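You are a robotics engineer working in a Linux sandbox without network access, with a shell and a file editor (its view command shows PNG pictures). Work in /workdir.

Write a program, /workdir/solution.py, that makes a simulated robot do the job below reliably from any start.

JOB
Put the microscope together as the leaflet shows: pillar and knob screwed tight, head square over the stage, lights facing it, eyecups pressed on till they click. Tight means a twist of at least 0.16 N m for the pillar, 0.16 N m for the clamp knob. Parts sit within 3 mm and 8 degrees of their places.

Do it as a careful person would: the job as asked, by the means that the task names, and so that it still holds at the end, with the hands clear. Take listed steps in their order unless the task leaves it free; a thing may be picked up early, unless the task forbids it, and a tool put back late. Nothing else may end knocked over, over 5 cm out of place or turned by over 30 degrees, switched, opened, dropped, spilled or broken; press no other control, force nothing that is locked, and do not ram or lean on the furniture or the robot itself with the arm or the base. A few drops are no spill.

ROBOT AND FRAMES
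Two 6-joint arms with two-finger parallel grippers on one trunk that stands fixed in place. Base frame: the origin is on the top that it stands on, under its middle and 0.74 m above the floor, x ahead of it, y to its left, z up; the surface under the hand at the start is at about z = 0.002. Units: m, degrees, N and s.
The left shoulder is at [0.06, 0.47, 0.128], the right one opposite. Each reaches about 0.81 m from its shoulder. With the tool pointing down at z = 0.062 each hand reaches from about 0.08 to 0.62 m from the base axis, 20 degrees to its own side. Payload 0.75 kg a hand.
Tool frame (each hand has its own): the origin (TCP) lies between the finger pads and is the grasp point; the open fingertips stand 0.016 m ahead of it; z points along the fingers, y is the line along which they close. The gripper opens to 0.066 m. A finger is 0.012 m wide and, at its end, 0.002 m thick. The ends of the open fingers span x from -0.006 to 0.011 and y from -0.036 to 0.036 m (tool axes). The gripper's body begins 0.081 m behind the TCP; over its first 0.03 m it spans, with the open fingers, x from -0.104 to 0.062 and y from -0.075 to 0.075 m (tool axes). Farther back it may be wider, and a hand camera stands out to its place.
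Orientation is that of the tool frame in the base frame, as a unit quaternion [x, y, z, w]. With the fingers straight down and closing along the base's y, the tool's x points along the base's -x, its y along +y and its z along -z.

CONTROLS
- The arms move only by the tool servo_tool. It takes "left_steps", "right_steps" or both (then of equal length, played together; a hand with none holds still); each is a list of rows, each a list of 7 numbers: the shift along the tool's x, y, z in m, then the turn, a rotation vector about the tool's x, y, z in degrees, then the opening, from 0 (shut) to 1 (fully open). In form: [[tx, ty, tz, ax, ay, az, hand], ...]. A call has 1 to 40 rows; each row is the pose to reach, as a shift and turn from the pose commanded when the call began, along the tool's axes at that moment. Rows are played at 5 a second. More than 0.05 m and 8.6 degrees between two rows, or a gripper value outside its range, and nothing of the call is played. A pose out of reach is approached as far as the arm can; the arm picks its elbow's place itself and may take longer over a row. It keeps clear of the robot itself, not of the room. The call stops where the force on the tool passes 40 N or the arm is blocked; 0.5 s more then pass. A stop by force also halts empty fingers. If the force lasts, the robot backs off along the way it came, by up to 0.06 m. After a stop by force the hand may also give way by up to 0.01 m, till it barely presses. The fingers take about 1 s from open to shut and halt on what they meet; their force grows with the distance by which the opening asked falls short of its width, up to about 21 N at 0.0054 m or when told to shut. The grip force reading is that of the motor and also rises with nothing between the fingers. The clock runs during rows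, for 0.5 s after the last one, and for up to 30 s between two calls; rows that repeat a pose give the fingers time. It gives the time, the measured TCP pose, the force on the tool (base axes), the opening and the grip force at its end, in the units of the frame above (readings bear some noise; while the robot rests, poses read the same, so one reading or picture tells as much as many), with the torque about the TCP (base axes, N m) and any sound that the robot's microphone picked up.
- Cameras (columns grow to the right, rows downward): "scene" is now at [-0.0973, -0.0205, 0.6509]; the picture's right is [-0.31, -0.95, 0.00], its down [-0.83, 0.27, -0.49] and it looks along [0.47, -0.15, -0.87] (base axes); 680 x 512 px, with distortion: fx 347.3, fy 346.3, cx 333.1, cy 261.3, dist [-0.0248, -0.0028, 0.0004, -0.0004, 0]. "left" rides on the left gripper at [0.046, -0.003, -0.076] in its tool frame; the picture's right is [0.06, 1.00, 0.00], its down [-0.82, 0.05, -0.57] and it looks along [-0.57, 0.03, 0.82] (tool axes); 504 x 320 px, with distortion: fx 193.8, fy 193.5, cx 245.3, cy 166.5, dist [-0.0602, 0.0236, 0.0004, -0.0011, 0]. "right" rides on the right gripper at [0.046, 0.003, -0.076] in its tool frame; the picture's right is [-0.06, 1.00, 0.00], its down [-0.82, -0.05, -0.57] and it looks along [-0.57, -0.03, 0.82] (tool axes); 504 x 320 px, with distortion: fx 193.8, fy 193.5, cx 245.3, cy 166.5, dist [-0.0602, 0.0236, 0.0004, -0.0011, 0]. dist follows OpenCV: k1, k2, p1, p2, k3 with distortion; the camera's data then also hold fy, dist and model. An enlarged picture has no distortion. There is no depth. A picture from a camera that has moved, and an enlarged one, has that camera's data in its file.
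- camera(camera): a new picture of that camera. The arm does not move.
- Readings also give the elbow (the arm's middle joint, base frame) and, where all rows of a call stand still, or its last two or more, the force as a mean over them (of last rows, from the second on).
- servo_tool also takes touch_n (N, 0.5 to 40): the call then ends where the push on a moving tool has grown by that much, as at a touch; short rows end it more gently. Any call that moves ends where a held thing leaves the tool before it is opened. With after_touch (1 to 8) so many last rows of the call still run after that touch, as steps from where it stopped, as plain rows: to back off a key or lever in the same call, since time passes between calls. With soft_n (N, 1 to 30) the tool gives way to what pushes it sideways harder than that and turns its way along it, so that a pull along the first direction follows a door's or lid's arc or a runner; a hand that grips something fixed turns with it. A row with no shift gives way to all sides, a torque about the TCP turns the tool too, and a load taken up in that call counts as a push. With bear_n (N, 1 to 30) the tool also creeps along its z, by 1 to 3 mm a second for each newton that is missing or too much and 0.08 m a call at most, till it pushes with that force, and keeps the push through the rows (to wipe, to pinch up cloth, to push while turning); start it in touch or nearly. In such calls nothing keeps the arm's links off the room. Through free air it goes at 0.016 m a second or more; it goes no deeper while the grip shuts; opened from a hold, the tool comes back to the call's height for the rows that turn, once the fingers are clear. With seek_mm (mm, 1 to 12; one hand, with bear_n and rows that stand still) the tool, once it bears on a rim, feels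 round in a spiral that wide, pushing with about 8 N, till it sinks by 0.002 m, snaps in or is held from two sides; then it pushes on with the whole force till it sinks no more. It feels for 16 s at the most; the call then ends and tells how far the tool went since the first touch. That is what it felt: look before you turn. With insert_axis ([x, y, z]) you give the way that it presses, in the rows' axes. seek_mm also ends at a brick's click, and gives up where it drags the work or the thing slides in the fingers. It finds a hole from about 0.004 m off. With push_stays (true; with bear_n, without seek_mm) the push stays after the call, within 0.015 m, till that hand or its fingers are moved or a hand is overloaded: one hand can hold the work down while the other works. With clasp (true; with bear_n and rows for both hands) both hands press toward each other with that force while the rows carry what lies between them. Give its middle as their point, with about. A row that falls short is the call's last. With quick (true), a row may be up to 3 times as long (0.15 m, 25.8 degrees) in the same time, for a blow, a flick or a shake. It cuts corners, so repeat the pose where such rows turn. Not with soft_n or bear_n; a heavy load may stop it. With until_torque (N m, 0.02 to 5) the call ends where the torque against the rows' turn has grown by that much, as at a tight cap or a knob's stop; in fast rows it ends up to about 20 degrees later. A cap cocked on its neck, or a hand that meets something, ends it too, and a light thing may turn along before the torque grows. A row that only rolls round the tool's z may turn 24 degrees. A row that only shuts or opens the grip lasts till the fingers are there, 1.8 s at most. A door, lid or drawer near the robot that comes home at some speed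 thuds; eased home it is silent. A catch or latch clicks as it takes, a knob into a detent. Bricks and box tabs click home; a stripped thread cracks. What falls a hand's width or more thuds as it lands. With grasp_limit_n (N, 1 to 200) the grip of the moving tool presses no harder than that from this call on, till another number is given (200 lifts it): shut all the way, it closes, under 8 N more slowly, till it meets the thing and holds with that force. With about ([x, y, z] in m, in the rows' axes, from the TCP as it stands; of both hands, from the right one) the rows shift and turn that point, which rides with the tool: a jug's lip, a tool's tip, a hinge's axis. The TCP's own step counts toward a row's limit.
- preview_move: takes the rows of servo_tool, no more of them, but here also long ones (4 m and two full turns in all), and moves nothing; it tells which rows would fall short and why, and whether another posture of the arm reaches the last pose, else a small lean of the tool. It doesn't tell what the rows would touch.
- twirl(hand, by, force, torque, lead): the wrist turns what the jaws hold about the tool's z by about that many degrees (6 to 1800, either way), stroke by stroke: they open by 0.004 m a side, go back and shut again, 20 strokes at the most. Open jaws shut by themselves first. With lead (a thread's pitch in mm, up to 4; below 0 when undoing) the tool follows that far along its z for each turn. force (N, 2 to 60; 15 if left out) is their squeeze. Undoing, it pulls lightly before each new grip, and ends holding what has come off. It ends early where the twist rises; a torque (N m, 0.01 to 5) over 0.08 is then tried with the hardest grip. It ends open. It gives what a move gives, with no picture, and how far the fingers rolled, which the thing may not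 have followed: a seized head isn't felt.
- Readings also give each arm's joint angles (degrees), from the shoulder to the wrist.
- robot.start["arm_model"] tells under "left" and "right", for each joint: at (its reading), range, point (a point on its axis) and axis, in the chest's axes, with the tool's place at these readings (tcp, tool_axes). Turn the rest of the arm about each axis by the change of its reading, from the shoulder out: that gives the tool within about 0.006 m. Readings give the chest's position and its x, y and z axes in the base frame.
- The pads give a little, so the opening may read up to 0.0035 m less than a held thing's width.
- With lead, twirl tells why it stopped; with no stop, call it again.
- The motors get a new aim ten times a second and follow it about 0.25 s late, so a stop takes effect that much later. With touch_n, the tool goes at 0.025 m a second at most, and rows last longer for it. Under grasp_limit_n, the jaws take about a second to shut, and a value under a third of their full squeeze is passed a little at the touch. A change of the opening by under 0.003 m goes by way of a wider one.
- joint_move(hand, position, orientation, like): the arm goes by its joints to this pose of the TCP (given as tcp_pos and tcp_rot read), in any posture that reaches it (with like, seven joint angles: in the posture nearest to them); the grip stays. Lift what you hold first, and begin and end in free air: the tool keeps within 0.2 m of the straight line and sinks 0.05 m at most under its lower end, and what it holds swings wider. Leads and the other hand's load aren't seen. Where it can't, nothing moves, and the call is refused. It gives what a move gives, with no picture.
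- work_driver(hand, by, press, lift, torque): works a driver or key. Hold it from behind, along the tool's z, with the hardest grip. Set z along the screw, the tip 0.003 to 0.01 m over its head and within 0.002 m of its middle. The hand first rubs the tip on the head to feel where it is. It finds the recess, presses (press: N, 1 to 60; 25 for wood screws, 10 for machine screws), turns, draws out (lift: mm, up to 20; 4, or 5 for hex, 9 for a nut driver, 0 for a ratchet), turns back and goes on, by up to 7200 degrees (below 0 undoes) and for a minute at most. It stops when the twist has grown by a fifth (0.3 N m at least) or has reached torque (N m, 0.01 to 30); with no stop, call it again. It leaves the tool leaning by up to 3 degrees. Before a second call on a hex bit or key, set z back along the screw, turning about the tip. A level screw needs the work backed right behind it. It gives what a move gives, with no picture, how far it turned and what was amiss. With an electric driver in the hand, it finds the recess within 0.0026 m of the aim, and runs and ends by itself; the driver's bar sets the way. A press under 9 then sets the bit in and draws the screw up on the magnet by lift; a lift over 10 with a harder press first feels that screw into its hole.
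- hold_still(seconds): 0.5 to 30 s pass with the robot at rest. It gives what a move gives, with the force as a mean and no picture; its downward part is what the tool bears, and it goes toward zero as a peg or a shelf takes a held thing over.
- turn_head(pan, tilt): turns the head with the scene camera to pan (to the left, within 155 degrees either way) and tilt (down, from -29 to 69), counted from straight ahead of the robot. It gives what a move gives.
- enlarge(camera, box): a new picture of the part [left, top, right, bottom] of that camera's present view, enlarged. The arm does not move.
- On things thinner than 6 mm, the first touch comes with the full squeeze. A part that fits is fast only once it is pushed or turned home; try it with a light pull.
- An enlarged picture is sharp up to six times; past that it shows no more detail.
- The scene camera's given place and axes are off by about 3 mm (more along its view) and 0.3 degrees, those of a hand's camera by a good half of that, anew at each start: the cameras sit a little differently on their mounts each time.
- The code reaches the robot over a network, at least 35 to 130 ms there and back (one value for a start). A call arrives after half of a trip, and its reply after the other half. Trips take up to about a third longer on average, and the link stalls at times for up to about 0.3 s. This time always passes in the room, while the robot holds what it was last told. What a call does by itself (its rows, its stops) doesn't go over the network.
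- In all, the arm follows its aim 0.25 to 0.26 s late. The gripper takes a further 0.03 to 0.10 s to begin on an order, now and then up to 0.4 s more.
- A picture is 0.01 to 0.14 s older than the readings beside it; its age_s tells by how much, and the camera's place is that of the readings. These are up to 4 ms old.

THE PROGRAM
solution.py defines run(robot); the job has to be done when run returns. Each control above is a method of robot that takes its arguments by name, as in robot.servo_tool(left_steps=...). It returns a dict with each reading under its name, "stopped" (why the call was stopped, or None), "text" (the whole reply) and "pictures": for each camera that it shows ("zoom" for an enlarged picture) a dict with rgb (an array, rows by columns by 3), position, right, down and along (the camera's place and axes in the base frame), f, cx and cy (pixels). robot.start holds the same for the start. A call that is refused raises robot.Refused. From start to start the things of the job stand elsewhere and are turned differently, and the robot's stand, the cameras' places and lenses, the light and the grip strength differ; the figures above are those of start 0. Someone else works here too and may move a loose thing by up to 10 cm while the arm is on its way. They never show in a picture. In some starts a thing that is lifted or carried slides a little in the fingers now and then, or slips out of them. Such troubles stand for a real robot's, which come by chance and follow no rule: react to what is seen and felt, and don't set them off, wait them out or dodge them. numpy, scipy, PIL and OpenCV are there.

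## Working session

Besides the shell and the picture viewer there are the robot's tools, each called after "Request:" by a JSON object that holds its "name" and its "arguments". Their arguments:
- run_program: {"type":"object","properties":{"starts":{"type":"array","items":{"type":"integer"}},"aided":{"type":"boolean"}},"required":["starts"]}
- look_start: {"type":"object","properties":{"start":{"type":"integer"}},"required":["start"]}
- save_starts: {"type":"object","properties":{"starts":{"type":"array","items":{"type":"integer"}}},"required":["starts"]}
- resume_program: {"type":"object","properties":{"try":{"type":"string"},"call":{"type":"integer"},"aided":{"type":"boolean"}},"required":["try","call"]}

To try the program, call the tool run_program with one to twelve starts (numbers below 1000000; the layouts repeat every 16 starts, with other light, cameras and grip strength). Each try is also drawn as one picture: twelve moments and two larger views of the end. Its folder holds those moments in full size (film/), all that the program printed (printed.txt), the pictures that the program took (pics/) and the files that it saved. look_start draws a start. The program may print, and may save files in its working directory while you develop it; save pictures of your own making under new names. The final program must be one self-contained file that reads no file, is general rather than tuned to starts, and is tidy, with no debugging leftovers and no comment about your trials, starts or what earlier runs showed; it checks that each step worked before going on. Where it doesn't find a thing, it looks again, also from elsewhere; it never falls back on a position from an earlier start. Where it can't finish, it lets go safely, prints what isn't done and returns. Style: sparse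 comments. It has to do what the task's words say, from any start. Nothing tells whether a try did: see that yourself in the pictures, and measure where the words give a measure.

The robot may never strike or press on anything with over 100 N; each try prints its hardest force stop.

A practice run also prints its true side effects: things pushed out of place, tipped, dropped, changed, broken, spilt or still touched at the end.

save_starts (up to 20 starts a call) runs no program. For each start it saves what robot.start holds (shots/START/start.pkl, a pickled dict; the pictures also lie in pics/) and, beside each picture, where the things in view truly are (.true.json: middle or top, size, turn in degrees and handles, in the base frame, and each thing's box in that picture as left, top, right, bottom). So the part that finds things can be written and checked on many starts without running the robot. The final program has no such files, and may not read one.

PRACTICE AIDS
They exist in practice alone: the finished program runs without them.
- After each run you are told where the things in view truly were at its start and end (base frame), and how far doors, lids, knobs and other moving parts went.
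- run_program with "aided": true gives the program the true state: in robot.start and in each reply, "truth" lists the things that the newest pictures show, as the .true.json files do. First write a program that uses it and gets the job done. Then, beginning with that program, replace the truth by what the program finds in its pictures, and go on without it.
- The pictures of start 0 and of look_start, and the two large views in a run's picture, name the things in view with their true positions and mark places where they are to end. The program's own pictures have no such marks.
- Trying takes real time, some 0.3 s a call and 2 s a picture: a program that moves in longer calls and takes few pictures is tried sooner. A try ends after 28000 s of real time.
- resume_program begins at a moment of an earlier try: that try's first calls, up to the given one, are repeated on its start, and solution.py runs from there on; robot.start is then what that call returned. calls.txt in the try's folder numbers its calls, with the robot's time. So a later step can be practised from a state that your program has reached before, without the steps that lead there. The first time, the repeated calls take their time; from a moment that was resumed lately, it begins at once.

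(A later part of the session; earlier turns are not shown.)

```bash
cd /workdir; cat src/j_job.py; cat dev/x.py; cat dev/hook.py
```

```text
# ---------------------------------------------------------------- the job

def place(x, y, z, yaw=0):
    return pose(rot(EZ, yaw), vec(x, y, z) * MM)


class Seat:
    """Where a part belongs on its host, and the heights over that at which it enters and at which it rests unforced."""

    def __init__(self, kind, host, local, entry, rest=0.0):
        self.kind, self.below, self.local, self.entry, self.rest = kind, host, local, entry * MM, rest * MM
        self.part = None

    @property
    def T(self):
        return (self.below.part or self.below).T @ self.local


def seats_on(base):
    ground = Seat('base', None, None, 0)
    ground.part = base
    bracket = Seat('bracket', ground, place(0, STAGE, 115.3), 53)
    head = Seat('head', bracket, place(0, 0, -12.3), 42.3)
    eyepieces = [Seat('eyepiece', head, place(x, 0, 84.2), 18.8) for x in (-TUBE, TUBE)]
    return [[Seat('plate', ground, place(0, STAGE, 18.7), 2.5)],
            [Seat('light', ground, place(x, STAGE, 19.8, yaw), 9) for x, yaw in ((SOCKET, 180), (-SOCKET, 0))],
            [Seat('pillar', ground, place(0, STUD, 20.7), 10, 4.5)],
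            [bracket], [Seat('knob', ground, place(0, STUD, 160), 9, 8)], [head], eyepieces,
            [Seat('eyecup', seat, place(0, 0, 32.8), 6.4, 3) for seat in eyepieces]]


PITCH = {'pillar': 1.5 * MM, 'knob': 1.25 * MM}
TIGHT, WRIST = 0.25, 160


class Job(Bench):
    def regrip(self, arm, T, newtons):
        """Lets go of a screwed part, winds the wrist back, and takes hold again at this tool pose."""
        arm.grip(arm.grasp.width + 0.011)
        arm.roll(-WRIST)
        arm.settle(pose(tool_axes(-EZ, arm.T[:3, 1]), T[:3, 3]), 1.3)
        arm.grip(0, newtons)

    def screw(self, arm, seat):
        """Runs the part down its thread, stroke by stroke, and tightens it."""
        part, pitch = arm.held, PITCH[seat.kind]
        grip, left = seat.T @ shift(0, 0, arm.grasp.tool[2, 3]), seat.rest
        for stroke in range(int(seat.rest / pitch * 1.2) + 7):
            before = arm.q[5]
            stopped = arm.roll(WRIST, 12 if stroke == 0 else 23, until_torque=0.1)
            left -= (arm.q[5] - before) / 360 * pitch
            if stroke == 0:
                T = arm.T
                arm.glide(raised(T, 0.004), 0.003, touching=True)
                if arm.T[2, 3] > T[2, 3] + 2.2 * MM:
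                    return False
                arm.relax()
            self.regrip(arm, raised(grip, max(left, 0)), 200 if stopped else 8)
            if stopped:
                if arm.roll(arm.q[5] + 70, 2, until_torque=TIGHT):
                    arm.grip(arm.grasp.opening)
                    part.T = seat.T
                    return True
                arm.grip(0, 8)
        return False

    def insert(self, arm, seat, goal):
        part, host = arm.held, seat.below.part
        local = inv(host.T) @ goal
        if seat.kind in SCREWED:
            local = local @ pose(rot(EZ, arm.near(goal @ inv(part.local))[5] + WRIST - 10))
        self.hover(arm, host, local, seat.entry + 0.008)
        height = self.lower(arm, host, local, seat.entry, seat.rest, 3 if seat.kind in SCREWED else 5)
        if height > seat.rest + 2.5 * MM:
            raise Trouble(f'the {seat.kind} does not go in')
        if seat.kind in SCREWED and not self.screw(arm, seat):
            raise Trouble(f'the {seat.kind} does not get tight')
        if seat.kind == 'eyecup':
            for newtons in (10, 15, 20, 25):
                if 'click' in arm.press(newtons)['text']:
                    break
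        self.release(arm, host)
        self.look(arm, {part: doubt(2, 3), self.base: doubt((1, 1, 0.1), (0.05, 0.05, 0.5))}, corners(part))
        seat.part = part

    def step(self, seats):
        """Makes the next move toward filling one of these seats."""
        seat = next(s for s in seats if not s.part)
        part = next(p for p in self.named(seat.kind) if p.parent is None)
        cost, move, direct = self.plan(part, twins(seat.kind, seat.T))
        if not move.arm:
            raise Trouble(f'the {seat.kind} cannot be taken')
        self.grasp(part, move)
        move.arm.glide(raised(move.arm.T, 0.03), 0.01)
        if direct:
            self.insert(move.arm, seat, raised(move.end, -2 * MM))
        else:
            self.set_down(move.arm, move.end)
def run(robot):
    robot = Spy(robot); b = Job(robot)
    b.survey(); b.steps = seats_on(b.base); save(b,'survey')
    for seats in b.steps[2:]:
        while not all(s.part for s in seats):
            b.step(seats); save(b, seats[0].kind)
            for s in seats:
                if s.part: log('   where', s.kind, pr(gap(s.T, s.part.T)))
            truth(b,[seats[0].kind,'base','bracket'])


# ---- development only
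import pickle, os, time
np.set_printoptions(precision=1, suppress=True, linewidth=200)
KIND={'microscope base':'base','gooseneck light':'light','stage plate':'plate','focus bracket':'bracket','microscope head':'head','eyepiece':'eyepiece','pillar':'pillar','clamp knob':'knob','eyecup':'eyecup'}
LOG = open('log.txt', 'w')
def log(*a): print(f'[{Spy.n}]', *a, file=LOG, flush=True)
class Spy:
    n = 0; truth = []
    def __init__(self, robot): self.r = robot; self.start = robot.start; self.Refused = robot.Refused
    def __getattr__(self, name):
        def call(**k):
            r = getattr(self.r, name)(**k); Spy.n += 1
            if r.get('truth') and name == 'camera' and k['camera'] == 'scene': Spy.truth = r['truth']
            extra = {a: np.round(b, 2).tolist() if isinstance(b, list) else b for a, b in k.items() if not a.endswith('steps') and a != 'grasp_limit_n'}
            if name not in ('camera', 'enlarge', 'turn_head') and (extra or r.get('stopped') or 'sound' in r['text']):
                s = 'left' if 'left_steps' in k or k.get('hand') == 'left' else 'right'
                keep = [l for l in r['text'].splitlines() if not l.startswith(('left', 'right', 'chest', 'head pan', 'truth', 'time_s'))]
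                log('  ', name, extra, 't', r['time_s'], 'F', r.get(s + '_mean force', r[s + '_force']), 'Tq', r[s + '_torque'], 'w', r[s + '_grip_width'], '|', ' / '.join(keep)[:500])
            return r
        return call
def draw(view, bodies, others=(), k=1):
    im = (np.clip(view.rgb * 0.85, 0, 1) ** 0.7 * 255).astype(np.uint8)
    im = cv2.resize(im, None, fx=k, fy=k, interpolation=cv2.INTER_CUBIC)
    for b in bodies:
        o = Outline(view, b, list(bodies) + list(others), spacing=5, most=800)
        o.search(3)
        for p, t, fa in zip(o.at, o.match(1.2)[1], o.faint):
            cv2.circle(im, tuple(np.round(((p + .5) * k - .5) * 16).astype(int)), 12, ((0, 255, 255) if fa else (0, 255, 0)) if t > .25 else ((255, 0, 255) if fa else (255, 0, 0)), -1, cv2.LINE_AA, 4)
    return im
def strip(ims, name):
    ims = [cv2.resize(i, (i.shape[1] * 320 // i.shape[0], 320), interpolation=cv2.INTER_AREA) for i in ims]
    cv2.imwrite(name, np.hstack(ims)[..., ::-1])
def pr(d): return f'{d[:3] * 1000} {np.degrees(d[3:])}'
_look = Bench.look
def look(self, arm, subjects, *a, **k):
    T0 = arm.T; L = {b: b.T if b.parent is None else b.local for b in subjects}; t0 = time.process_time()
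    q = _look(self, arm, subjects, *a, **k)
    log('look', arm.side[0], 'hand', pr(gap(T0, arm.T)), '|', ' | '.join(f'{b.kind} q={q[b]:.2f} {pr(gap(L[b], b.local))}' for b in subjects), f'cpu {time.process_time() - t0:.1f}')
    strip([draw(v, self.parts + arm.fingers, self.robot_bodies()) for v in self.views], f'look{Spy.n:04d}.jpg')
    return q
Bench.look = look
def wrap_log(cls, name, after=None):
    f = getattr(cls, name)
    def g(self, *a, **k):
        t0 = time.process_time(); r = f(self, *a, **k)
        log(name, after(self, r, *a) if after else '', f'cpu {time.process_time() - t0:.1f}'); return r
    setattr(cls, name, g)
wrap_log(Bench, 'survey', lambda s, r: ' '.join(f'{p.kind}:{p.score:.2f}' for p in s.parts))
wrap_log(Bench, 'calibrate', lambda s, r, arm: f'{arm.error[:6]} {arm.error[6:9]*1000} eye {arm.eye.local[:3,3]*1000}')
wrap_log(Bench, 'plan', lambda s, r, part, *a: f'{part.kind} at {part.middle*1000} cost {r[0]:.2f} direct {r[2]} ' + (f'{r[1].arm.side} lean {r[1].grasp.lean} q {r[1].arm.joints(r[1].start @ r[1].grasp.tool)} -> {r[1].arm.joints(r[1].end @ r[1].grasp.tool)} end {r[1].end[:3,3]*1000}' if r[1].arm else ''))
wrap_log(Arm, 'grip', lambda s, r, o, *a: f'{o:.3f} -> {s.width}')
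wrap_log(Bench, 'lower', lambda s, r, *a: f'{r*1000:.1f}')
wrap_log(Arm, 'roll', lambda s, r, *a: f'{r} q {s.q} T {s.T[:3,3]*1000} tq {s.torque[2]} F {s.force}')
_glide = Arm.glide
def glide(self, T, *a, **k):
    d0 = gap(self.T, T); _glide(self, T, *a, **k); log('     glide', pr(d0), '->', pr(gap(self.T, T)), 'F', self.force, 'play', np.round(self.play * 100).astype(int))
Arm.glide = glide
def save(bench, name):
    objs = {'parts': bench.parts}
    class P(pickle.Pickler):
        def persistent_id(self, o):
            if isinstance(o, Spy): return ('robot',)
            if isinstance(o, Mesh): return ('mesh', [k for k, m in ALL_MESHES.items() if m is o][0])
            if isinstance(o, type) and o.__name__ in globals() and globals()[o.__name__] is o and o.__module__ == Bench.__module__: return ('cls', o.__name__)
    bench.views = []
    with open(f'{name}_{Spy.n + Spy.base}.pkl', 'wb') as f: P(f).dump(bench)
    log('saved', name)
def load(robot, path, call=None):
    class U(pickle.Unpickler):
        def persistent_load(self, p): return robot if p[0] == 'robot' else ALL_MESHES[p[1]] if p[0] == 'mesh' else globals()[p[1]]
    b = U(open(__import__('glob').glob('/workdir/runs/' + path)[0], 'rb')).load(); Spy.base = call or int(__import__('glob').glob('/workdir/runs/' + path)[0].split('_')[-1][:-4])
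    r = robot.hold_still(seconds=0.5)
    for arm in b.arms.values(): arm.read(r); arm.play = getattr(arm, 'play', PLAY)
    return b
Spy.base = 0
ALL_MESHES = dict(MESHES, palm=PALM, f0=FINGERS[0], f1=FINGERS[1], t0=TIPS[0], t1=TIPS[1])
def truth(bench, kinds):
    bench.robot.camera(camera='scene')
    for t in Spy.truth:
        if KIND.get(t['name']) in kinds: log('   truth', t['name'], t['centre'], 'yaw', t.get('yaw'), 'tilt', t.get('tilt'), t.get('foot_top_z'))
```

```bash
cd /workdir; cat src/a_geom.py src/b_kin.py src/d_parts.py
```

```text
from functools import cached_property

import cv2
import numpy as np
from scipy.spatial import cKDTree
from scipy.spatial.transform import Rotation

MM = 0.001
EX, EY, EZ = np.eye(3)


def vec(*a):
    return np.array(a, float)


def unit(v):
    return v / (np.linalg.norm(v, axis=-1, keepdims=True) + 1e-12)


def norm(v):
    return float(np.linalg.norm(v))


def rot(axis, degrees=None):
    v = np.asarray(axis, float)
    return cv2.Rodrigues(v if degrees is None else unit(v) * np.radians(degrees))[0]


def rotvec(R):
    return Rotation.from_matrix(R[:3, :3]).as_rotvec()


def pose(R=None, p=None):
    T = np.eye(4)
    if R is not None:
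        T[:3, :3] = R[:3, :3]
    if p is not None:
        T[:3, 3] = p
    return T


def shift(*p):
    return pose(p=np.ravel(p))


def inv(T):
    return pose(T[:3, :3].T, -T[:3, :3].T @ T[:3, 3])


def apply(T, points):
    return points @ T[:3, :3].T + T[:3, 3]


def gap(A, B):
    """Shift and turn (rotation vector) that take pose A to pose B, in the base's axes."""
    return np.r_[B[:3, 3] - A[:3, 3], rotvec(B[:3, :3] @ A[:3, :3].T)]


def moved(T, d):
    return pose(rot(d[3:]) @ T[:3, :3], T[:3, 3] + d[:3])


def turned(T, axis, degrees, about=None):
    about = T[:3, 3] if about is None else about
    R = rot(axis, degrees)
    return pose(R, about - R @ about) @ T


def angle(a, b):
    return float(np.degrees(np.arccos(np.clip(unit(a) @ unit(b), -1, 1))))


def swing(a, b):
    """The least rotation that takes direction a to direction b."""
    axis = np.cross(a, b)
    if norm(axis) < 1e-9:
        axis = np.cross(a, EX if abs(unit(a)[0]) < 0.9 else EY)
    return rot(axis, angle(a, b))


def heading(v):
    return float(np.degrees(np.arctan2(v[1], v[0])))


def level(degrees):
    return vec(np.cos(np.radians(degrees)), np.sin(np.radians(degrees)), 0)


def wrap(degrees):
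    return (degrees + 180) % 360 - 180


def tool_axes(along, closing):
    z = unit(along)
    y = unit(closing - z * (closing @ z))
    return np.column_stack([np.cross(y, z), y, z])


SHOULDER = {'left': vec(0.06, 0.47, 0.128), 'right': vec(0.06, -0.47, 0.128)}
UPPER_ARM, FOREARM, HAND = vec(0.06, 0, 0.3), 0.3, 0.2
LIMITS = np.array([[-175, 175], [-104, 70], [2, 178], [-175, 175], [-105, 126], [-175, 175]], float)
MIRROR = {'left': vec(-1, 1, 1, -1, 1, -1), 'right': np.ones(6)}
FLANGE = np.column_stack([-EZ, EY, EX])


def chain(side, q):
    """The tool's pose, and each joint's place and axis, at joint angles q."""
    R0 = rot(EZ, q[0])
    R2 = R0 @ rot(EY, q[1] + q[2] - 90)
    R4 = R2 @ rot(EX, q[3]) @ rot(EY, q[4])
    shoulder = SHOULDER[side]
    elbow = shoulder + R0 @ rot(EY, q[1]) @ UPPER_ARM
    wrist = elbow + FOREARM * R2[:, 0]
    tool = pose(R4 @ rot(EX, q[5]) @ FLANGE, wrist + HAND * R4[:, 0])
    places = np.array([shoulder, shoulder, elbow, wrist, wrist, wrist])
    return tool, places, np.array([EZ, R0[:, 1], R0[:, 1], R2[:, 0], R4[:, 1], R4[:, 0]])


def jacobian(side, q):
    T, places, axes = chain(side, q)
    return np.radians(np.vstack([np.cross(axes, T[:3, 3] - places).T, axes.T]))


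def joints_for(side, R, p):
    """Joint angles for tool poses (elbow up, wrist bent down); NaN where they are too far."""
    x, y, z = np.moveaxis(p - HAND * R[..., 2] - SHOULDER[side], -1, 0)
    upper, d, lean = norm(UPPER_ARM), np.sqrt(x * x + y * y + z * z), np.arctan2(UPPER_ARM[0], UPPER_ARM[2])
    d = np.where((d > 0.1) & (d < upper + FOREARM - 0.002), d, np.nan)
    q0 = np.arctan2(y, x)
    q1 = np.arctan2(np.hypot(x, y), z) - np.arccos((upper ** 2 + d ** 2 - FOREARM ** 2) / (2 * upper * d)) - lean
    q2 = np.arccos((d ** 2 - upper ** 2 - FOREARM ** 2) / (2 * upper * FOREARM)) + lean
    along = np.stack([np.cos(q0) * np.sin(q1 + q2), np.sin(q0) * np.sin(q1 + q2), np.cos(q1 + q2)], -1)
    across = np.stack([-np.sin(q0), np.cos(q0), 0 * q0], -1)
    M = np.stack([along, across, np.cross(along, across)], -2) @ R @ FLANGE.T
    return np.degrees(np.stack([q0, q1, q2, np.arctan2(M[..., 1, 0], -M[..., 2, 0]), np.arccos(np.clip(M[..., 0, 0], -1, 1)),
                                np.arctan2(M[..., 0, 1], M[..., 0, 2])], -1))


# ---------------------------------------------------------------- the parts (sizes in mm)

STAGE, STUD, SOCKET, TUBE = -35.1, 61.9, 54.1, 31.0
NECK = [(0, 0, 36.8), (0, 0, 54.2), (3.9, 0, 62.3), (10, 0, 64.6)]


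def socket(x, y, foot, top, colour):
    walls = [piece([(r, z)], colour, shift(x, y, 0), (half - r,) * 2, 12)[0]
             for r, half, z in ((5.5, 9.9, foot), (5.5, 9.9, top), (0.8, 6.7, top), (0.1, 5.2, top - 1.5), (0.1, 5.2, foot))]
    return np.concatenate(walls), [colour] * 4


MESHES = {
    'base': Mesh(
        piece([(0, 0), (21.6, 0), (21.6, 17), (0, 17)], WHITE, half=(48.4, 71.4), sides=16),
        piece([(36, 17), (36, 21), (32, 21), (30.5, 19.5), (30.5, 18.5), (0, 18.5)], [WHITE] * 4 + [BLACK], shift(0, STAGE, 0)),
        piece([(20.2, 17), (20.2, 20), (4.6, 20), (4.6, 30), (0, 30)], [WHITE, WHITE, STEEL, STEEL], shift(0, STUD, 0), sides=24),
        *[socket(x, STAGE, 17, 28.4, BLACK) for x in (-SOCKET, SOCKET)]),
    'plate': Mesh(piece([(0, 0), (29.8, 0), (29.8, 8), (0, 8)], BLUE, sides=48)),
    'light': Mesh(
        block((-4.75, -4.75, 0), (4.75, 4.75, 10), STEEL),
        piece([(0, 10), (7.8, 10), (7.8, 33.9), (5, 36.8), (0, 36.8)], BLACK, sides=24),
        *[rod(a, b, 2.8, STEEL) for a, b in zip(NECK, NECK[1:])],
        piece([(0, 0), (4.4, 0), (6.9, 4.1), (6.9, 14.8), (5, 14.8), (0, 14.8)], [BLACK] * 4 + [STEEL],
              pose(rot(EY, 128), (9.2, 0, 64.8)), sides=24)),
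    'pillar': Mesh(piece([(0, 0), (15, 0), (15, 95), (10, 95), (10, 138), (3.6, 138), (3.6, 148), (0, 148)], STEEL)),
    'bracket': Mesh(
        piece([(10.2, 0), (17, 0), (17, 44.5), (10.2, 44.5), (10.2, 0)], WHITE, shift(0, STUD - STAGE, 0)),
        piece([(25.3, 13.5), (31, 13.5), (31, 30), (25.3, 30), (25.3, 13.5)], WHITE),
        block((-15.8, 28.4, 1), (15.8, 82.5, 43.4), WHITE),
        *[rod((s * 15.9, 47.3, 23.6), (s * 28.5, 47.3, 23.6), 13.8, BLACK, 24) for s in (-1, 1)]),
    'knob': Mesh(piece([(0, 0), (9.9, 0), (9.9, 12.1), (16.6, 12.1), (16.6, 23), (0, 23)], BLACK)),
    'head': Mesh(
        piece([(0, 0), (24.3, 0), (24.3, 10.5), (24.3, 15), (24.3, 42.3)], [BLACK, BLACK, WOOD, BLACK]),
        piece([(0, 42.3), (16, 42.3), (16, 74.6), (11, 79.7), (0, 79.7)], WHITE, half=(32, 11.5), sides=16),
        *[piece([(14.9, 79.7), (14.9, 103), (12.6, 103), (11.6, 101), (11.6, 81), (0, 81)], BLACK, shift(x, 0, 0))
          for x in (-TUBE, TUBE)]),
    'eyepiece': Mesh(piece([(0, 0), (11.35, 0), (11.35, 18.8), (14.7, 18.8), (14.7, 32.8), (12.9, 32.8), (12.9, 37.3),
                            (11.8, 39.2), (8, 39.2), (0, 39.2)], [STEEL] * 2 + [BLACK] * 6 + [BLUE])),
    'eyecup': Mesh(piece([(13.8, 0), (16.5, 0), (16.5, 5), (19, 18.8), (15.5, 18.8), (13.8, 5), (13.8, 0)],
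                         [GREY, BLACK, BLACK, GREY, GREY, GREY])),
    'rack': Mesh(
        piece([(0, 0), (3, 0), (3, 10), (0, 10)], WOOD, half=(25, 82), sides=8),
        *[socket(0, y, 10, 22, WOOD) for y in (-55, 7)], rod((0, 62, 10), (0, 62, 22), 5, WOOD)),
}
COUNT = {'base': 1, 'head': 1, 'bracket': 1, 'rack': 1, 'pillar': 1, 'plate': 1, 'eyepiece': 2, 'eyecup': 2, 'knob': 1, 'light': 2}
ROUND = ('plate', 'pillar', 'knob', 'eyepiece', 'eyecup')

# The directions in a part that can point up when it rests: the usual ones, and those after a fall.
USUAL = {kind: [EZ] for kind in COUNT} | {
    'pillar': [EZ, vec(1, 0, 0)],
    'light': [vec(-0.96, 0, 0.28)] + [vec(x, s * y, z) for x, y, z in ((-0.07, 1, 0.02), (-0.7, 0.7, 0.1), (0.6, 0.8, 0)) for s in (-1, 1)]}
FALLEN = {
    'eyepiece': [vec(1, 0, -0.17), vec(1, 0, 0), -EZ], 'eyecup': [vec(1, 0, -0.13), -EZ], 'knob': [vec(1, 0, -0.5), EX, -EZ],
    'head': [EY, -EY, -EZ], 'bracket': [-EZ, vec(1, 0.15, 0), vec(-1, 0.15, 0)]}

FINGER = [(-81, -25, 22, 5.7, 21.5), (-61, -25, 23, 5.7, 21.5), (-54, -26, 29, 5, 21), (-47, -24, 27, 4.4, 19),
          (-41, -22, 20.5, 3.8, 17), (16.3, -2.5, 7.7, 0, 2.6)]
FINGERS = [Mesh(loft(FINGER, ROBOT)), Mesh(loft([(z, x0, x1, -y1, -y0) for z, x0, x1, y0, y1 in FINGER], ROBOT))]
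TIPS = [Mesh(loft(FINGER[-2:], ROBOT)), Mesh(loft([(z, x0, x1, -y1, -y0) for z, x0, x1, y0, y1 in FINGER[-2:]], ROBOT))]
PALM = Mesh(block((-32, -75, -111), (32, 75, -81), ROBOT), block((30, -16, -111), (62, 16, -64), ROBOT),
            block((-104, -30, -155), (-30, 30, -88), ROBOT), block((-45, -45, -240), (45, 45, -111), ROBOT))


def resting(kind, up, yaw=0.0, at=(0, 0), floor=0.001):
    """The pose of a part that lies on the floor with its middle over a point."""
    mesh, R = MESHES[kind], rot(EZ, yaw) @ swing(up, EZ)
    return pose(R, np.r_[at[:2] - (R @ mesh.middle)[:2], floor - (mesh.points @ R[2]).min()])
```

```bash
cd /workdir; cat src/c_mesh.py src/e_view.py
```

```text
# ---------------------------------------------------------------- shapes

BLUE, BLACK, GREY, WOOD, WHITE, STEEL, ROBOT, NOTHING = range(8)


def piece(profile, colour, at=None, half=(0, 0), sides=32):
    """The surface that a profile of (r, z) points in mm sweeps round an axis, or round a rectangle."""
    if any(half):
        arc = np.linspace(0, 90, sides // 4 + 1)
        turn = np.radians(np.concatenate([arc + 90 * k for k in range(4)]))
        corner = np.repeat([[1, 1], [-1, 1], [-1, -1], [1, -1]], len(arc), 0) * vec(*half)
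    else:
        turn = np.linspace(0, 2 * np.pi, sides, endpoint=False)
        corner = np.zeros((sides, 2))
    outward = np.column_stack([np.cos(turn), np.sin(turn)])
    rings = np.array([np.column_stack([(corner + r * outward) * (r != 0), 0 * turn + z]) for r, z in profile])
    if at is not None:
        rings = apply(at, rings)
    return rings * MM, np.broadcast_to(colour, len(profile) - 1)


def rod(a, b, r, colour, sides=12):
    a, b = vec(*a), vec(*b)
    return piece([(0, 0), (r, 0), (r, norm(b - a)), (0, norm(b - a))], colour, pose(swing(EZ, b - a), a), sides=sides)


def loft(sections, colour):
    """A solid through rectangles (z, x0, x1, y0, y1) in mm, given from the lowest up."""
    rings = np.array([[(x1, y1, z), (x0, y1, z), (x0, y0, z), (x1, y0, z)] for z, x0, x1, y0, y1 in sections], float)
    caps = [np.tile(rings[k].mean(0), (1, 4, 1)) for k in (0, -1)]
    return np.concatenate([caps[0], rings, caps[1]]) * MM, [colour] * (len(sections) + 1)


def block(low, high, colour):
    return loft([(z, low[0], high[0], low[1], high[1]) for z in (low[2], high[2])], colour)


class Mesh:
    def __init__(self, *pieces):
        points, quads, colours, edges, self.groups = [], [], [], [], []
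        v0 = f0 = 0
        for rings, colour in pieces:
            m, n = rings.shape[:2]
            v = v0 + np.arange(m * n).reshape(m, n)
            f = f0 + np.arange((m - 1) * n).reshape(m - 1, n)
            w = np.roll(v, -1, 1)
            points.append(rings.reshape(-1, 3))
            quads.append(np.stack([v[:-1], w[:-1], w[1:], v[1:]], -1).reshape(-1, 4))
            colours.append(np.repeat(colour, n))
            one = np.ones_like(f)
            edges.append(np.stack([v[:-1], w[:-1], np.roll(f, 1, 0), f, one], -1).reshape(-1, 5))
            edges.append(np.stack([v[:-1], v[1:], np.roll(f, 1, 1), f, 0 * one], -1).reshape(-1, 5))
            self.groups.append(slice(f0, f0 + f.size))
            v0, f0 = v0 + v.size, f0 + f.size
        self.points, self.quads, self.colours = map(np.concatenate, (points, quads, colours))
        q = self.corners = self.points[self.quads]
        cross = np.cross(q[:, 2] - q[:, 0], q[:, 3] - q[:, 1])
        self.areas = np.linalg.norm(cross, axis=1) / 2
        self.normals = cross / (2 * self.areas[:, None] + 1e-30)
        e = np.concatenate(edges)
        self.edges = e = e[np.linalg.norm(self.points[e[:, 0]] - self.points[e[:, 1]], axis=1) > 0.05 * MM]
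        bend = np.sum(self.normals[e[:, 2]] * self.normals[e[:, 3]], 1)
        self.sharp = (bend < 0.8) | (self.colours[e[:, 2]] != self.colours[e[:, 3]])
        self.balls = []
        for g in self.groups:
            p = q[g].reshape(-1, 3)
            middle = (p.min(0) + p.max(0)) / 2
            self.balls.append((middle, np.linalg.norm(p - middle, axis=1).max()))
        self.middle = (self.points.min(0) + self.points.max(0)) / 2
        self.radius = np.linalg.norm(self.points - self.middle, axis=1).max()

    def dots(self, spacing):
        """Points about that far apart all over the surface."""
        points = []
        for a, b, c, d in self.corners[self.areas > 0]:
            s, t = (np.linspace(0, 1, int(1.5 * max(norm(e), norm(f)) / spacing) + 2) for e, f in ((b - a, c - d), (d - a, c - b)))
            s, t = s[:, None, None], t[:, None]
            points.append(((a + s * (b - a)) * (1 - t) + (d + s * (c - d)) * t).reshape(-1, 3))
        points = np.concatenate(points)
        return points[np.unique(np.round(points / spacing), axis=0, return_index=True)[1]]

    @cached_property
    def skin(self):
        return self.dots(3 * MM)

    def facing(self, eye):
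        return np.sum(self.normals * (eye - self.corners[:, 0]), 1) > 0

    def cast(self, eye, rays):
        """Distance to the first face along each unit ray, and that face's number."""
        depth, face = np.full(len(rays), np.inf), np.zeros(len(rays), int)
        front = self.facing(eye)
        for group, (middle, radius) in zip(self.groups, self.balls):
            to = middle - eye
            near = np.flatnonzero(to @ to - np.maximum(rays @ to, 0) ** 2 < radius ** 2)
            faces = group.start + np.flatnonzero(front[group])
            if not len(near) or not len(faces):
                continue
            q = self.corners[faces] - eye
            walls = np.cross(q, np.roll(q, -1, 1))
            d = rays[near]
            inside = d @ walls[:, 0].T <= 1e-15
            for k in (1, 2, 3):
                inside &= d @ walls[:, k].T <= 1e-15
            i, j = np.nonzero(inside)
            n = self.normals[faces[j]]
            t = np.sum(n * q[j, 0], 1) / np.minimum(np.sum(n * d[i], 1), -1e-9)
            order = np.argsort(-t)
            order = order[t[order] < depth[near[i[order]]]]
            depth[near[i[order]]], face[near[i[order]]] = t[order], faces[j[order]]
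        return depth, face

    def outline(self, eye):
        front = self.facing(eye)
        a, b = front[self.edges[:, 2]], front[self.edges[:, 3]]
        return self.edges[(a != b) | (a & b & self.sharp), :2]


class Body:
    """A rigid thing or a camera, placed on its parent or else in the base frame."""

    def __init__(self, mesh=None, local=None, parent=None, kind=None):
        self.mesh, self.parent, self.kind = mesh, parent, kind
        self.local = np.eye(4) if local is None else local

    @property
    def T(self):
        return self.local if self.parent is None else self.parent.T @ self.local

    @T.setter
    def T(self, T):
        self.local = T if self.parent is None else inv(self.parent.T) @ T

    @property
    def middle(self):
        return apply(self.T, self.mesh.middle)

    def attach(self, parent):
        T = self.T
        self.parent = parent
        self.T = T

    def rides_on(self, other):
        return self is other or (self.parent is not None and self.parent.rides_on(other))


def cast(bodies, eye, rays):
    """Distance, colour, normal and body number of what each ray meets first."""
    depth, colour = np.full(len(rays), np.inf), np.full(len(rays), NOTHING)
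    normal, who = np.zeros((len(rays), 3)), np.full(len(rays), -1)
    for k, body in enumerate(bodies):
        T, mesh = body.T, body.mesh
        to = apply(T, mesh.middle) - eye
        near = np.flatnonzero(to @ to - np.maximum(rays @ to, 0) ** 2 < mesh.radius ** 2)
        if len(near):
            t, face = mesh.cast(apply(inv(T), eye), rays[near] @ T[:3, :3])
            first = t < depth[near]
            i, face = near[first], face[first]
            depth[i], colour[i], normal[i], who[i] = t[first], mesh.colours[face], mesh.normals[face] @ T[:3, :3].T, k
    return depth, colour, normal, who


# ---------------------------------------------------------------- pictures

def ramp(x, zero, one):
    return np.clip((x - zero) / (one - zero), 0, 1)


def camera_pose(picture):
    u, _, vt = np.linalg.svd(np.column_stack([picture['right'], picture['down'], picture['along']]))
    return pose(u @ vt, picture['position'])


def white_of(picture):
    rgb = picture['rgb'][::3, ::3].reshape(-1, 3).astype(float)
    grey = rgb[np.ptp(rgb, axis=1) < 0.17 * rgb.max(1)]
    level_ = grey.sum(1)
    return np.median(grey[level_ > 0.85 * np.percentile(level_, 97)], axis=0)


def likeness(rgb):
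    """How well white-balanced colours fit each of the materials, from 0 to 1."""
    r, g, b = rgb[..., 0], rgb[..., 1], rgb[..., 2]
    high, low = np.maximum(np.maximum(r, g), b), np.minimum(np.minimum(r, g), b)
    tint = (high - low) / (high + 0.1)
    black = ramp(high, 0.58, 0.36) * ramp(high - low, 0.15, 0.07)
    blue = ramp((b - r) / (b + 0.1), 0.1, 0.22) * ramp((b - g) / (b + 0.1), 0.0, 0.08)
    steel = ramp(high, 0.15, 0.3) * (0.4 + 0.6 * ramp(tint, 0.5, 0.3))
    white = ramp(high, 0.3, 0.5) * ramp(tint, 0.4, 0.25)
    grey = ramp(high, 0.75, 0.55) * ramp(high - low, 0.14, 0.07)
    wood = ramp((r - b) / (r + 0.1), 0.2, 0.35)
    return np.stack([blue, black, grey, wood, white, steel, black, np.ones_like(r)], -1)


def view_of(picture, camera, white):
    rgb, f, centre = picture['rgb'], picture['f'], vec(picture['cx'], picture['cy'])
    if picture.get('dist') is not None:
        lens = [np.array([[f, 0, centre[0]], [0, fy, centre[1]], [0, 0, 1]]) for fy in (picture.get('fy', f), f)]
        rgb = cv2.undistort(rgb, lens[0], np.asarray(picture['dist'], float), None, lens[1])
    return View(cv2.GaussianBlur((rgb / white).astype(np.float32), (0, 0), 0.7), f, centre, camera)


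class View:
    """A white-balanced picture without distortion, and the camera that took it."""

    def __init__(self, rgb, f, centre, camera):
        self.rgb, self.f, self.centre, self.camera = rgb, f, centre, camera
        self.K = np.array([[f, 0, centre[0]], [0, f, centre[1]], [0, 0, 1]])
        self.size = vec(rgb.shape[1], rgb.shape[0])

    @property
    def eye(self):
        return self.camera.T[:3, 3]

    def project(self, points):
        c = apply(inv(self.camera.T), points)
        return self.centre + self.f * c[..., :2] / np.maximum(c[..., 2:], 1e-3)

    def rays(self, pixels):
        xy = (pixels - self.centre) / self.f
        return unit(np.concatenate([xy, np.ones_like(xy[..., :1])], -1)) @ self.camera.T[:3, :3].T

    def shows(self, pixels, border=3):
        return np.all((pixels >= border) & (pixels < self.size - 1 - border), -1)

    def sample(self, pixels):
        p = pixels.astype(np.float32)
        return cv2.remap(self.rgb, p[..., 0], p[..., 1], cv2.INTER_LINEAR, borderMode=cv2.BORDER_REPLICATE)

    def scale(self, point):
        """Pixels to the metre at that point."""
        return self.f / max(apply(inv(self.camera.T), point)[2], 0.02)


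class Outline:
    """Points on the edges of a body that a view should show, with the material on either side."""

    def __init__(self, view, body, others=(), spacing=6.0, most=350):
        self.view, self.body = view, body
        T, eye, mesh = body.T, view.eye, body.mesh
        edges = mesh.outline(apply(inv(T), eye))
        ends = apply(T, mesh.points[edges])
        pixels = view.project(ends)
        ahead = np.all((ends - eye) @ view.camera.T[:3, 2] > 0.01, 1)
        ahead &= np.all((pixels.max(1) > 0) & (pixels.min(1) < view.size), 1)
        along = pixels[:, 1] - pixels[:, 0]
        length = np.minimum(np.linalg.norm(along, axis=1), view.size[0]) * ahead
        total = np.r_[0, np.cumsum(length)]
        marks = np.arange(0.5, total[-1], max(spacing, total[-1] / most))
        k = np.searchsorted(total, marks) - 1
        share = ((marks - total[k]) / length[k])[:, None]
        points = ends[k, 0] * (1 - share) + ends[k, 1] * share
        at, normal = view.project(points), unit(along[k]) @ np.array([[0, 1], [-1, 0]])
        bodies = [body] + [b for b in others if b is not body]
        rays = view.rays(np.concatenate([at, at - 1.5 * normal, at + 1.5 * normal]))
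        depth, colour, face, who = (a.reshape((3, -1) + a.shape[1:]) for a in cast(bodies, eye, rays))
        distance = np.linalg.norm(points - eye, axis=1)
        keep = view.shows(at) & (depth[0] > distance - 0.6 * MM)
        keep &= np.all((who[1:] <= 0) | (depth[1:] > distance - 3 * MM), 0)
        same = colour[1] == colour[2]
        with np.errstate(invalid='ignore'):
            smooth = (np.sum(face[1] * face[2], 1) > 0.85) & (np.abs(depth[1] - depth[2]) < 3 * MM)
        keep &= ~(same & (smooth | (colour[1] == NOTHING)))
        self.edges, self.share = edges[k][keep], share[keep]
        self.local, self.at, self.normal = apply(inv(T), points[keep]), at[keep], normal[keep]
        self.sides = np.where(colour[1:, keep] == ROBOT, BLACK, colour[1:, keep])
        self.faint = self.sides[0] == self.sides[1]
        self.outward = ((who[1] == 0) * 1.0 - (who[2] == 0))[keep]

    def search(self, reach):
        """Finds up to four likely edges along each point's normal."""
        steps = np.arange(-int(reach) - 4, int(reach) + 5)
        n = len(self.at)
        self.offsets, self.weights = np.zeros((n, 4)), np.zeros((n, 4))
        if not n:
            return
        line = self.at[:, None] + steps[:, None] * self.normal[:, None]
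        side = self.normal[:, None, ::-1] * vec(-1.2, 1.2)
        rgb = (self.view.sample(line - side) + self.view.sample(line) + self.view.sample(line + side)) / 3
        slope = np.linalg.norm(rgb[:, 2:] - rgb[:, :-2], axis=2)
        before, here, after = slope[:, 1:-3], slope[:, 2:-2], slope[:, 3:-1]
        i, j = np.nonzero((here > before) & (here >= after) & self.view.shows(line[:, 3:-3], 1))
        a, b = (rgb[i, j] + rgb[i, j + 1]) / 2, (rgb[i, j + 5] + rgb[i, j + 6]) / 2
        weight = np.zeros(here.shape)
        weight[i, j] = edge_weight(a, b, here[i, j], self.sides[0][i], self.sides[1][i])
        offset = steps[3:-3] + 0.5 * (before - after) / np.minimum(before - 2 * here + after, -1e-6)
        best = np.argsort(-weight * np.exp(-0.3 * (steps[3:-3] / reach) ** 2), 1)[:, :4]
        self.offsets, self.weights = np.take_along_axis(offset, best, 1), np.take_along_axis(weight, best, 1)

    def match(self, width):
        """Each point's way to its edge in pixels, and the trust in it."""
        now = np.sum((self.view.project(apply(self.body.T, self.local)) - self.at) * self.normal, 1)
        way = self.offsets - now[:, None]
        w = self.weights ** 2 * np.exp(-0.5 * (way / width) ** 2)
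        total = w.sum(1)
        return (w * way).sum(1) / (total + 1e-9), total / (total + 0.15) * np.where(self.faint, 0.4, 1)

    def support(self, width):
        """How many of the clear edge points were found, and how many there are."""
        return ramp(self.match(width)[1][~self.faint], 0.1, 0.6).sum(), int((~self.faint).sum())


def edge_weight(a, b, slope, first, second):
    k = np.arange(len(a))
    like_a, like_b = likeness(a), likeness(b)
    same = first == second
    contrast = slope / (0.25 + (a + b).mean(1) / 2)
    weight = ramp(contrast, 0.015, np.where(same, 0.15, 0.25)) ** 0.7
    weight *= (0.1 + 0.9 * like_a[k, first]) * (0.1 + 0.9 * like_b[k, second])
    rise = (b - a).mean(1) / (slope + 1e-6)
    dark = (first == BLACK) * 1.0 - (second == BLACK)
    weight *= np.where(dark == 0, 1, ramp(rise * dark, -0.1, 0.25))
    for material in (BLUE, BLACK, WOOD):
        weight *= 1 - 0.6 * ~same * ((first == material) * like_b[:, material] + (second == material) * like_a[:, material])
    return weight


def slopes(outline, bodies):
    """Pixels that each outline point moves along its normal, for a shift and turn of each body."""
    view = outline.view
    C = view.camera.T
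    points = apply(outline.body.T, outline.local)
    c = apply(inv(C), points)
    n = outline.normal
    g = np.column_stack([n, -np.sum(n * c[:, :2], 1) / c[:, 2]]) * (view.f / c[:, 2:]) @ C[:3, :3].T
    J = np.zeros((len(points), 6 * len(bodies)))
    for k, body in enumerate(bodies):
        sign = outline.body.rides_on(body) * 1.0 - view.camera.rides_on(body)
        if sign:
            J[:, 6 * k:6 * k + 6] = sign * np.column_stack([g, np.cross(points - body.T[:3, 3], g)])
    return J


def doubt(mm, degrees, axes=None, pivot=np.zeros(3)):
    """Information matrix of a pose known to so many mm and degrees, along the axes and about a pivot off its origin."""
    sigma = np.r_[np.broadcast_to(mm, 3) * MM, np.radians(np.broadcast_to(degrees, 3))]
    A = np.kron(np.eye(2), np.eye(3) if axes is None else axes[:3, :3])
    A[3:] += np.cross(pivot, A[:3].T).T
    return A @ np.diag(sigma ** -2.0) @ A.T


def fit(views, bodies, free, others=(), reaches=(6, 2.5, 1.2), priors=None, most=350):
    """Moves the free bodies (a dict of their information matrices) till the outlines lie on the pictures' edges.

    Reaches are in mm. Returns the share of the outlines that was found, and the covariance of the free poses."""
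    movers = list(free)
    start = {b: (priors or {}).get(b, b.local) for b in movers}
    scene = list(bodies) + [b for b in others if b not in bodies]
    for reach in reaches:
        outlines = [Outline(v, b, scene, most=most) for v in views for b in bodies]
        for o in outlines:
            o.scale = o.view.scale(o.body.middle) * MM
            o.reach = float(np.clip(reach * o.scale, 3, 70))
            o.search(o.reach)
        for width in (0.6, 0.5, 0.4, 0.3, 0.25, 0.2):
            H, rhs = np.zeros((6 * len(movers),) * 2), np.zeros(6 * len(movers))
            for k, b in enumerate(movers):
                s = slice(6 * k, 6 * k + 6)
                H[s, s] = free[b]
                rhs[s] = free[b] @ gap(b.T, start[b] if b.parent is None else b.parent.T @ start[b])
            for o in outlines:
                if len(o.at):
                    blur = max(width * o.reach, 0.9)
                    way, trust = o.match(blur)
                    J = slopes(o, movers)
                    w = trust / (1.0 + (0.3 * o.scale) ** 2 + (0.7 * blur) ** 2)
                    swell = w * o.outward / np.sqrt(w @ o.outward ** 2 + (0.3 + 0.15 * o.scale) ** -2)
                    H += J.T @ (J * w[:, None]) - np.outer(swell @ J, swell @ J)
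                    rhs += J.T @ (w * way) - (swell @ J) * (swell @ way)
            step = np.linalg.solve(H, rhs) if movers else ()
            locals_ = []
            for k, b in enumerate(movers):
                T = moved(b.T, step[6 * k:6 * k + 6])
                locals_.append(T if b.parent is None else inv(b.parent.T) @ T)
            for b, local in zip(movers, locals_):
                b.local = local
    found, sought = np.sum([o.support(max(1.2, 0.35 * o.scale)) for o in outlines], 0)
    return found / (sought + 5), np.linalg.inv(H)
```

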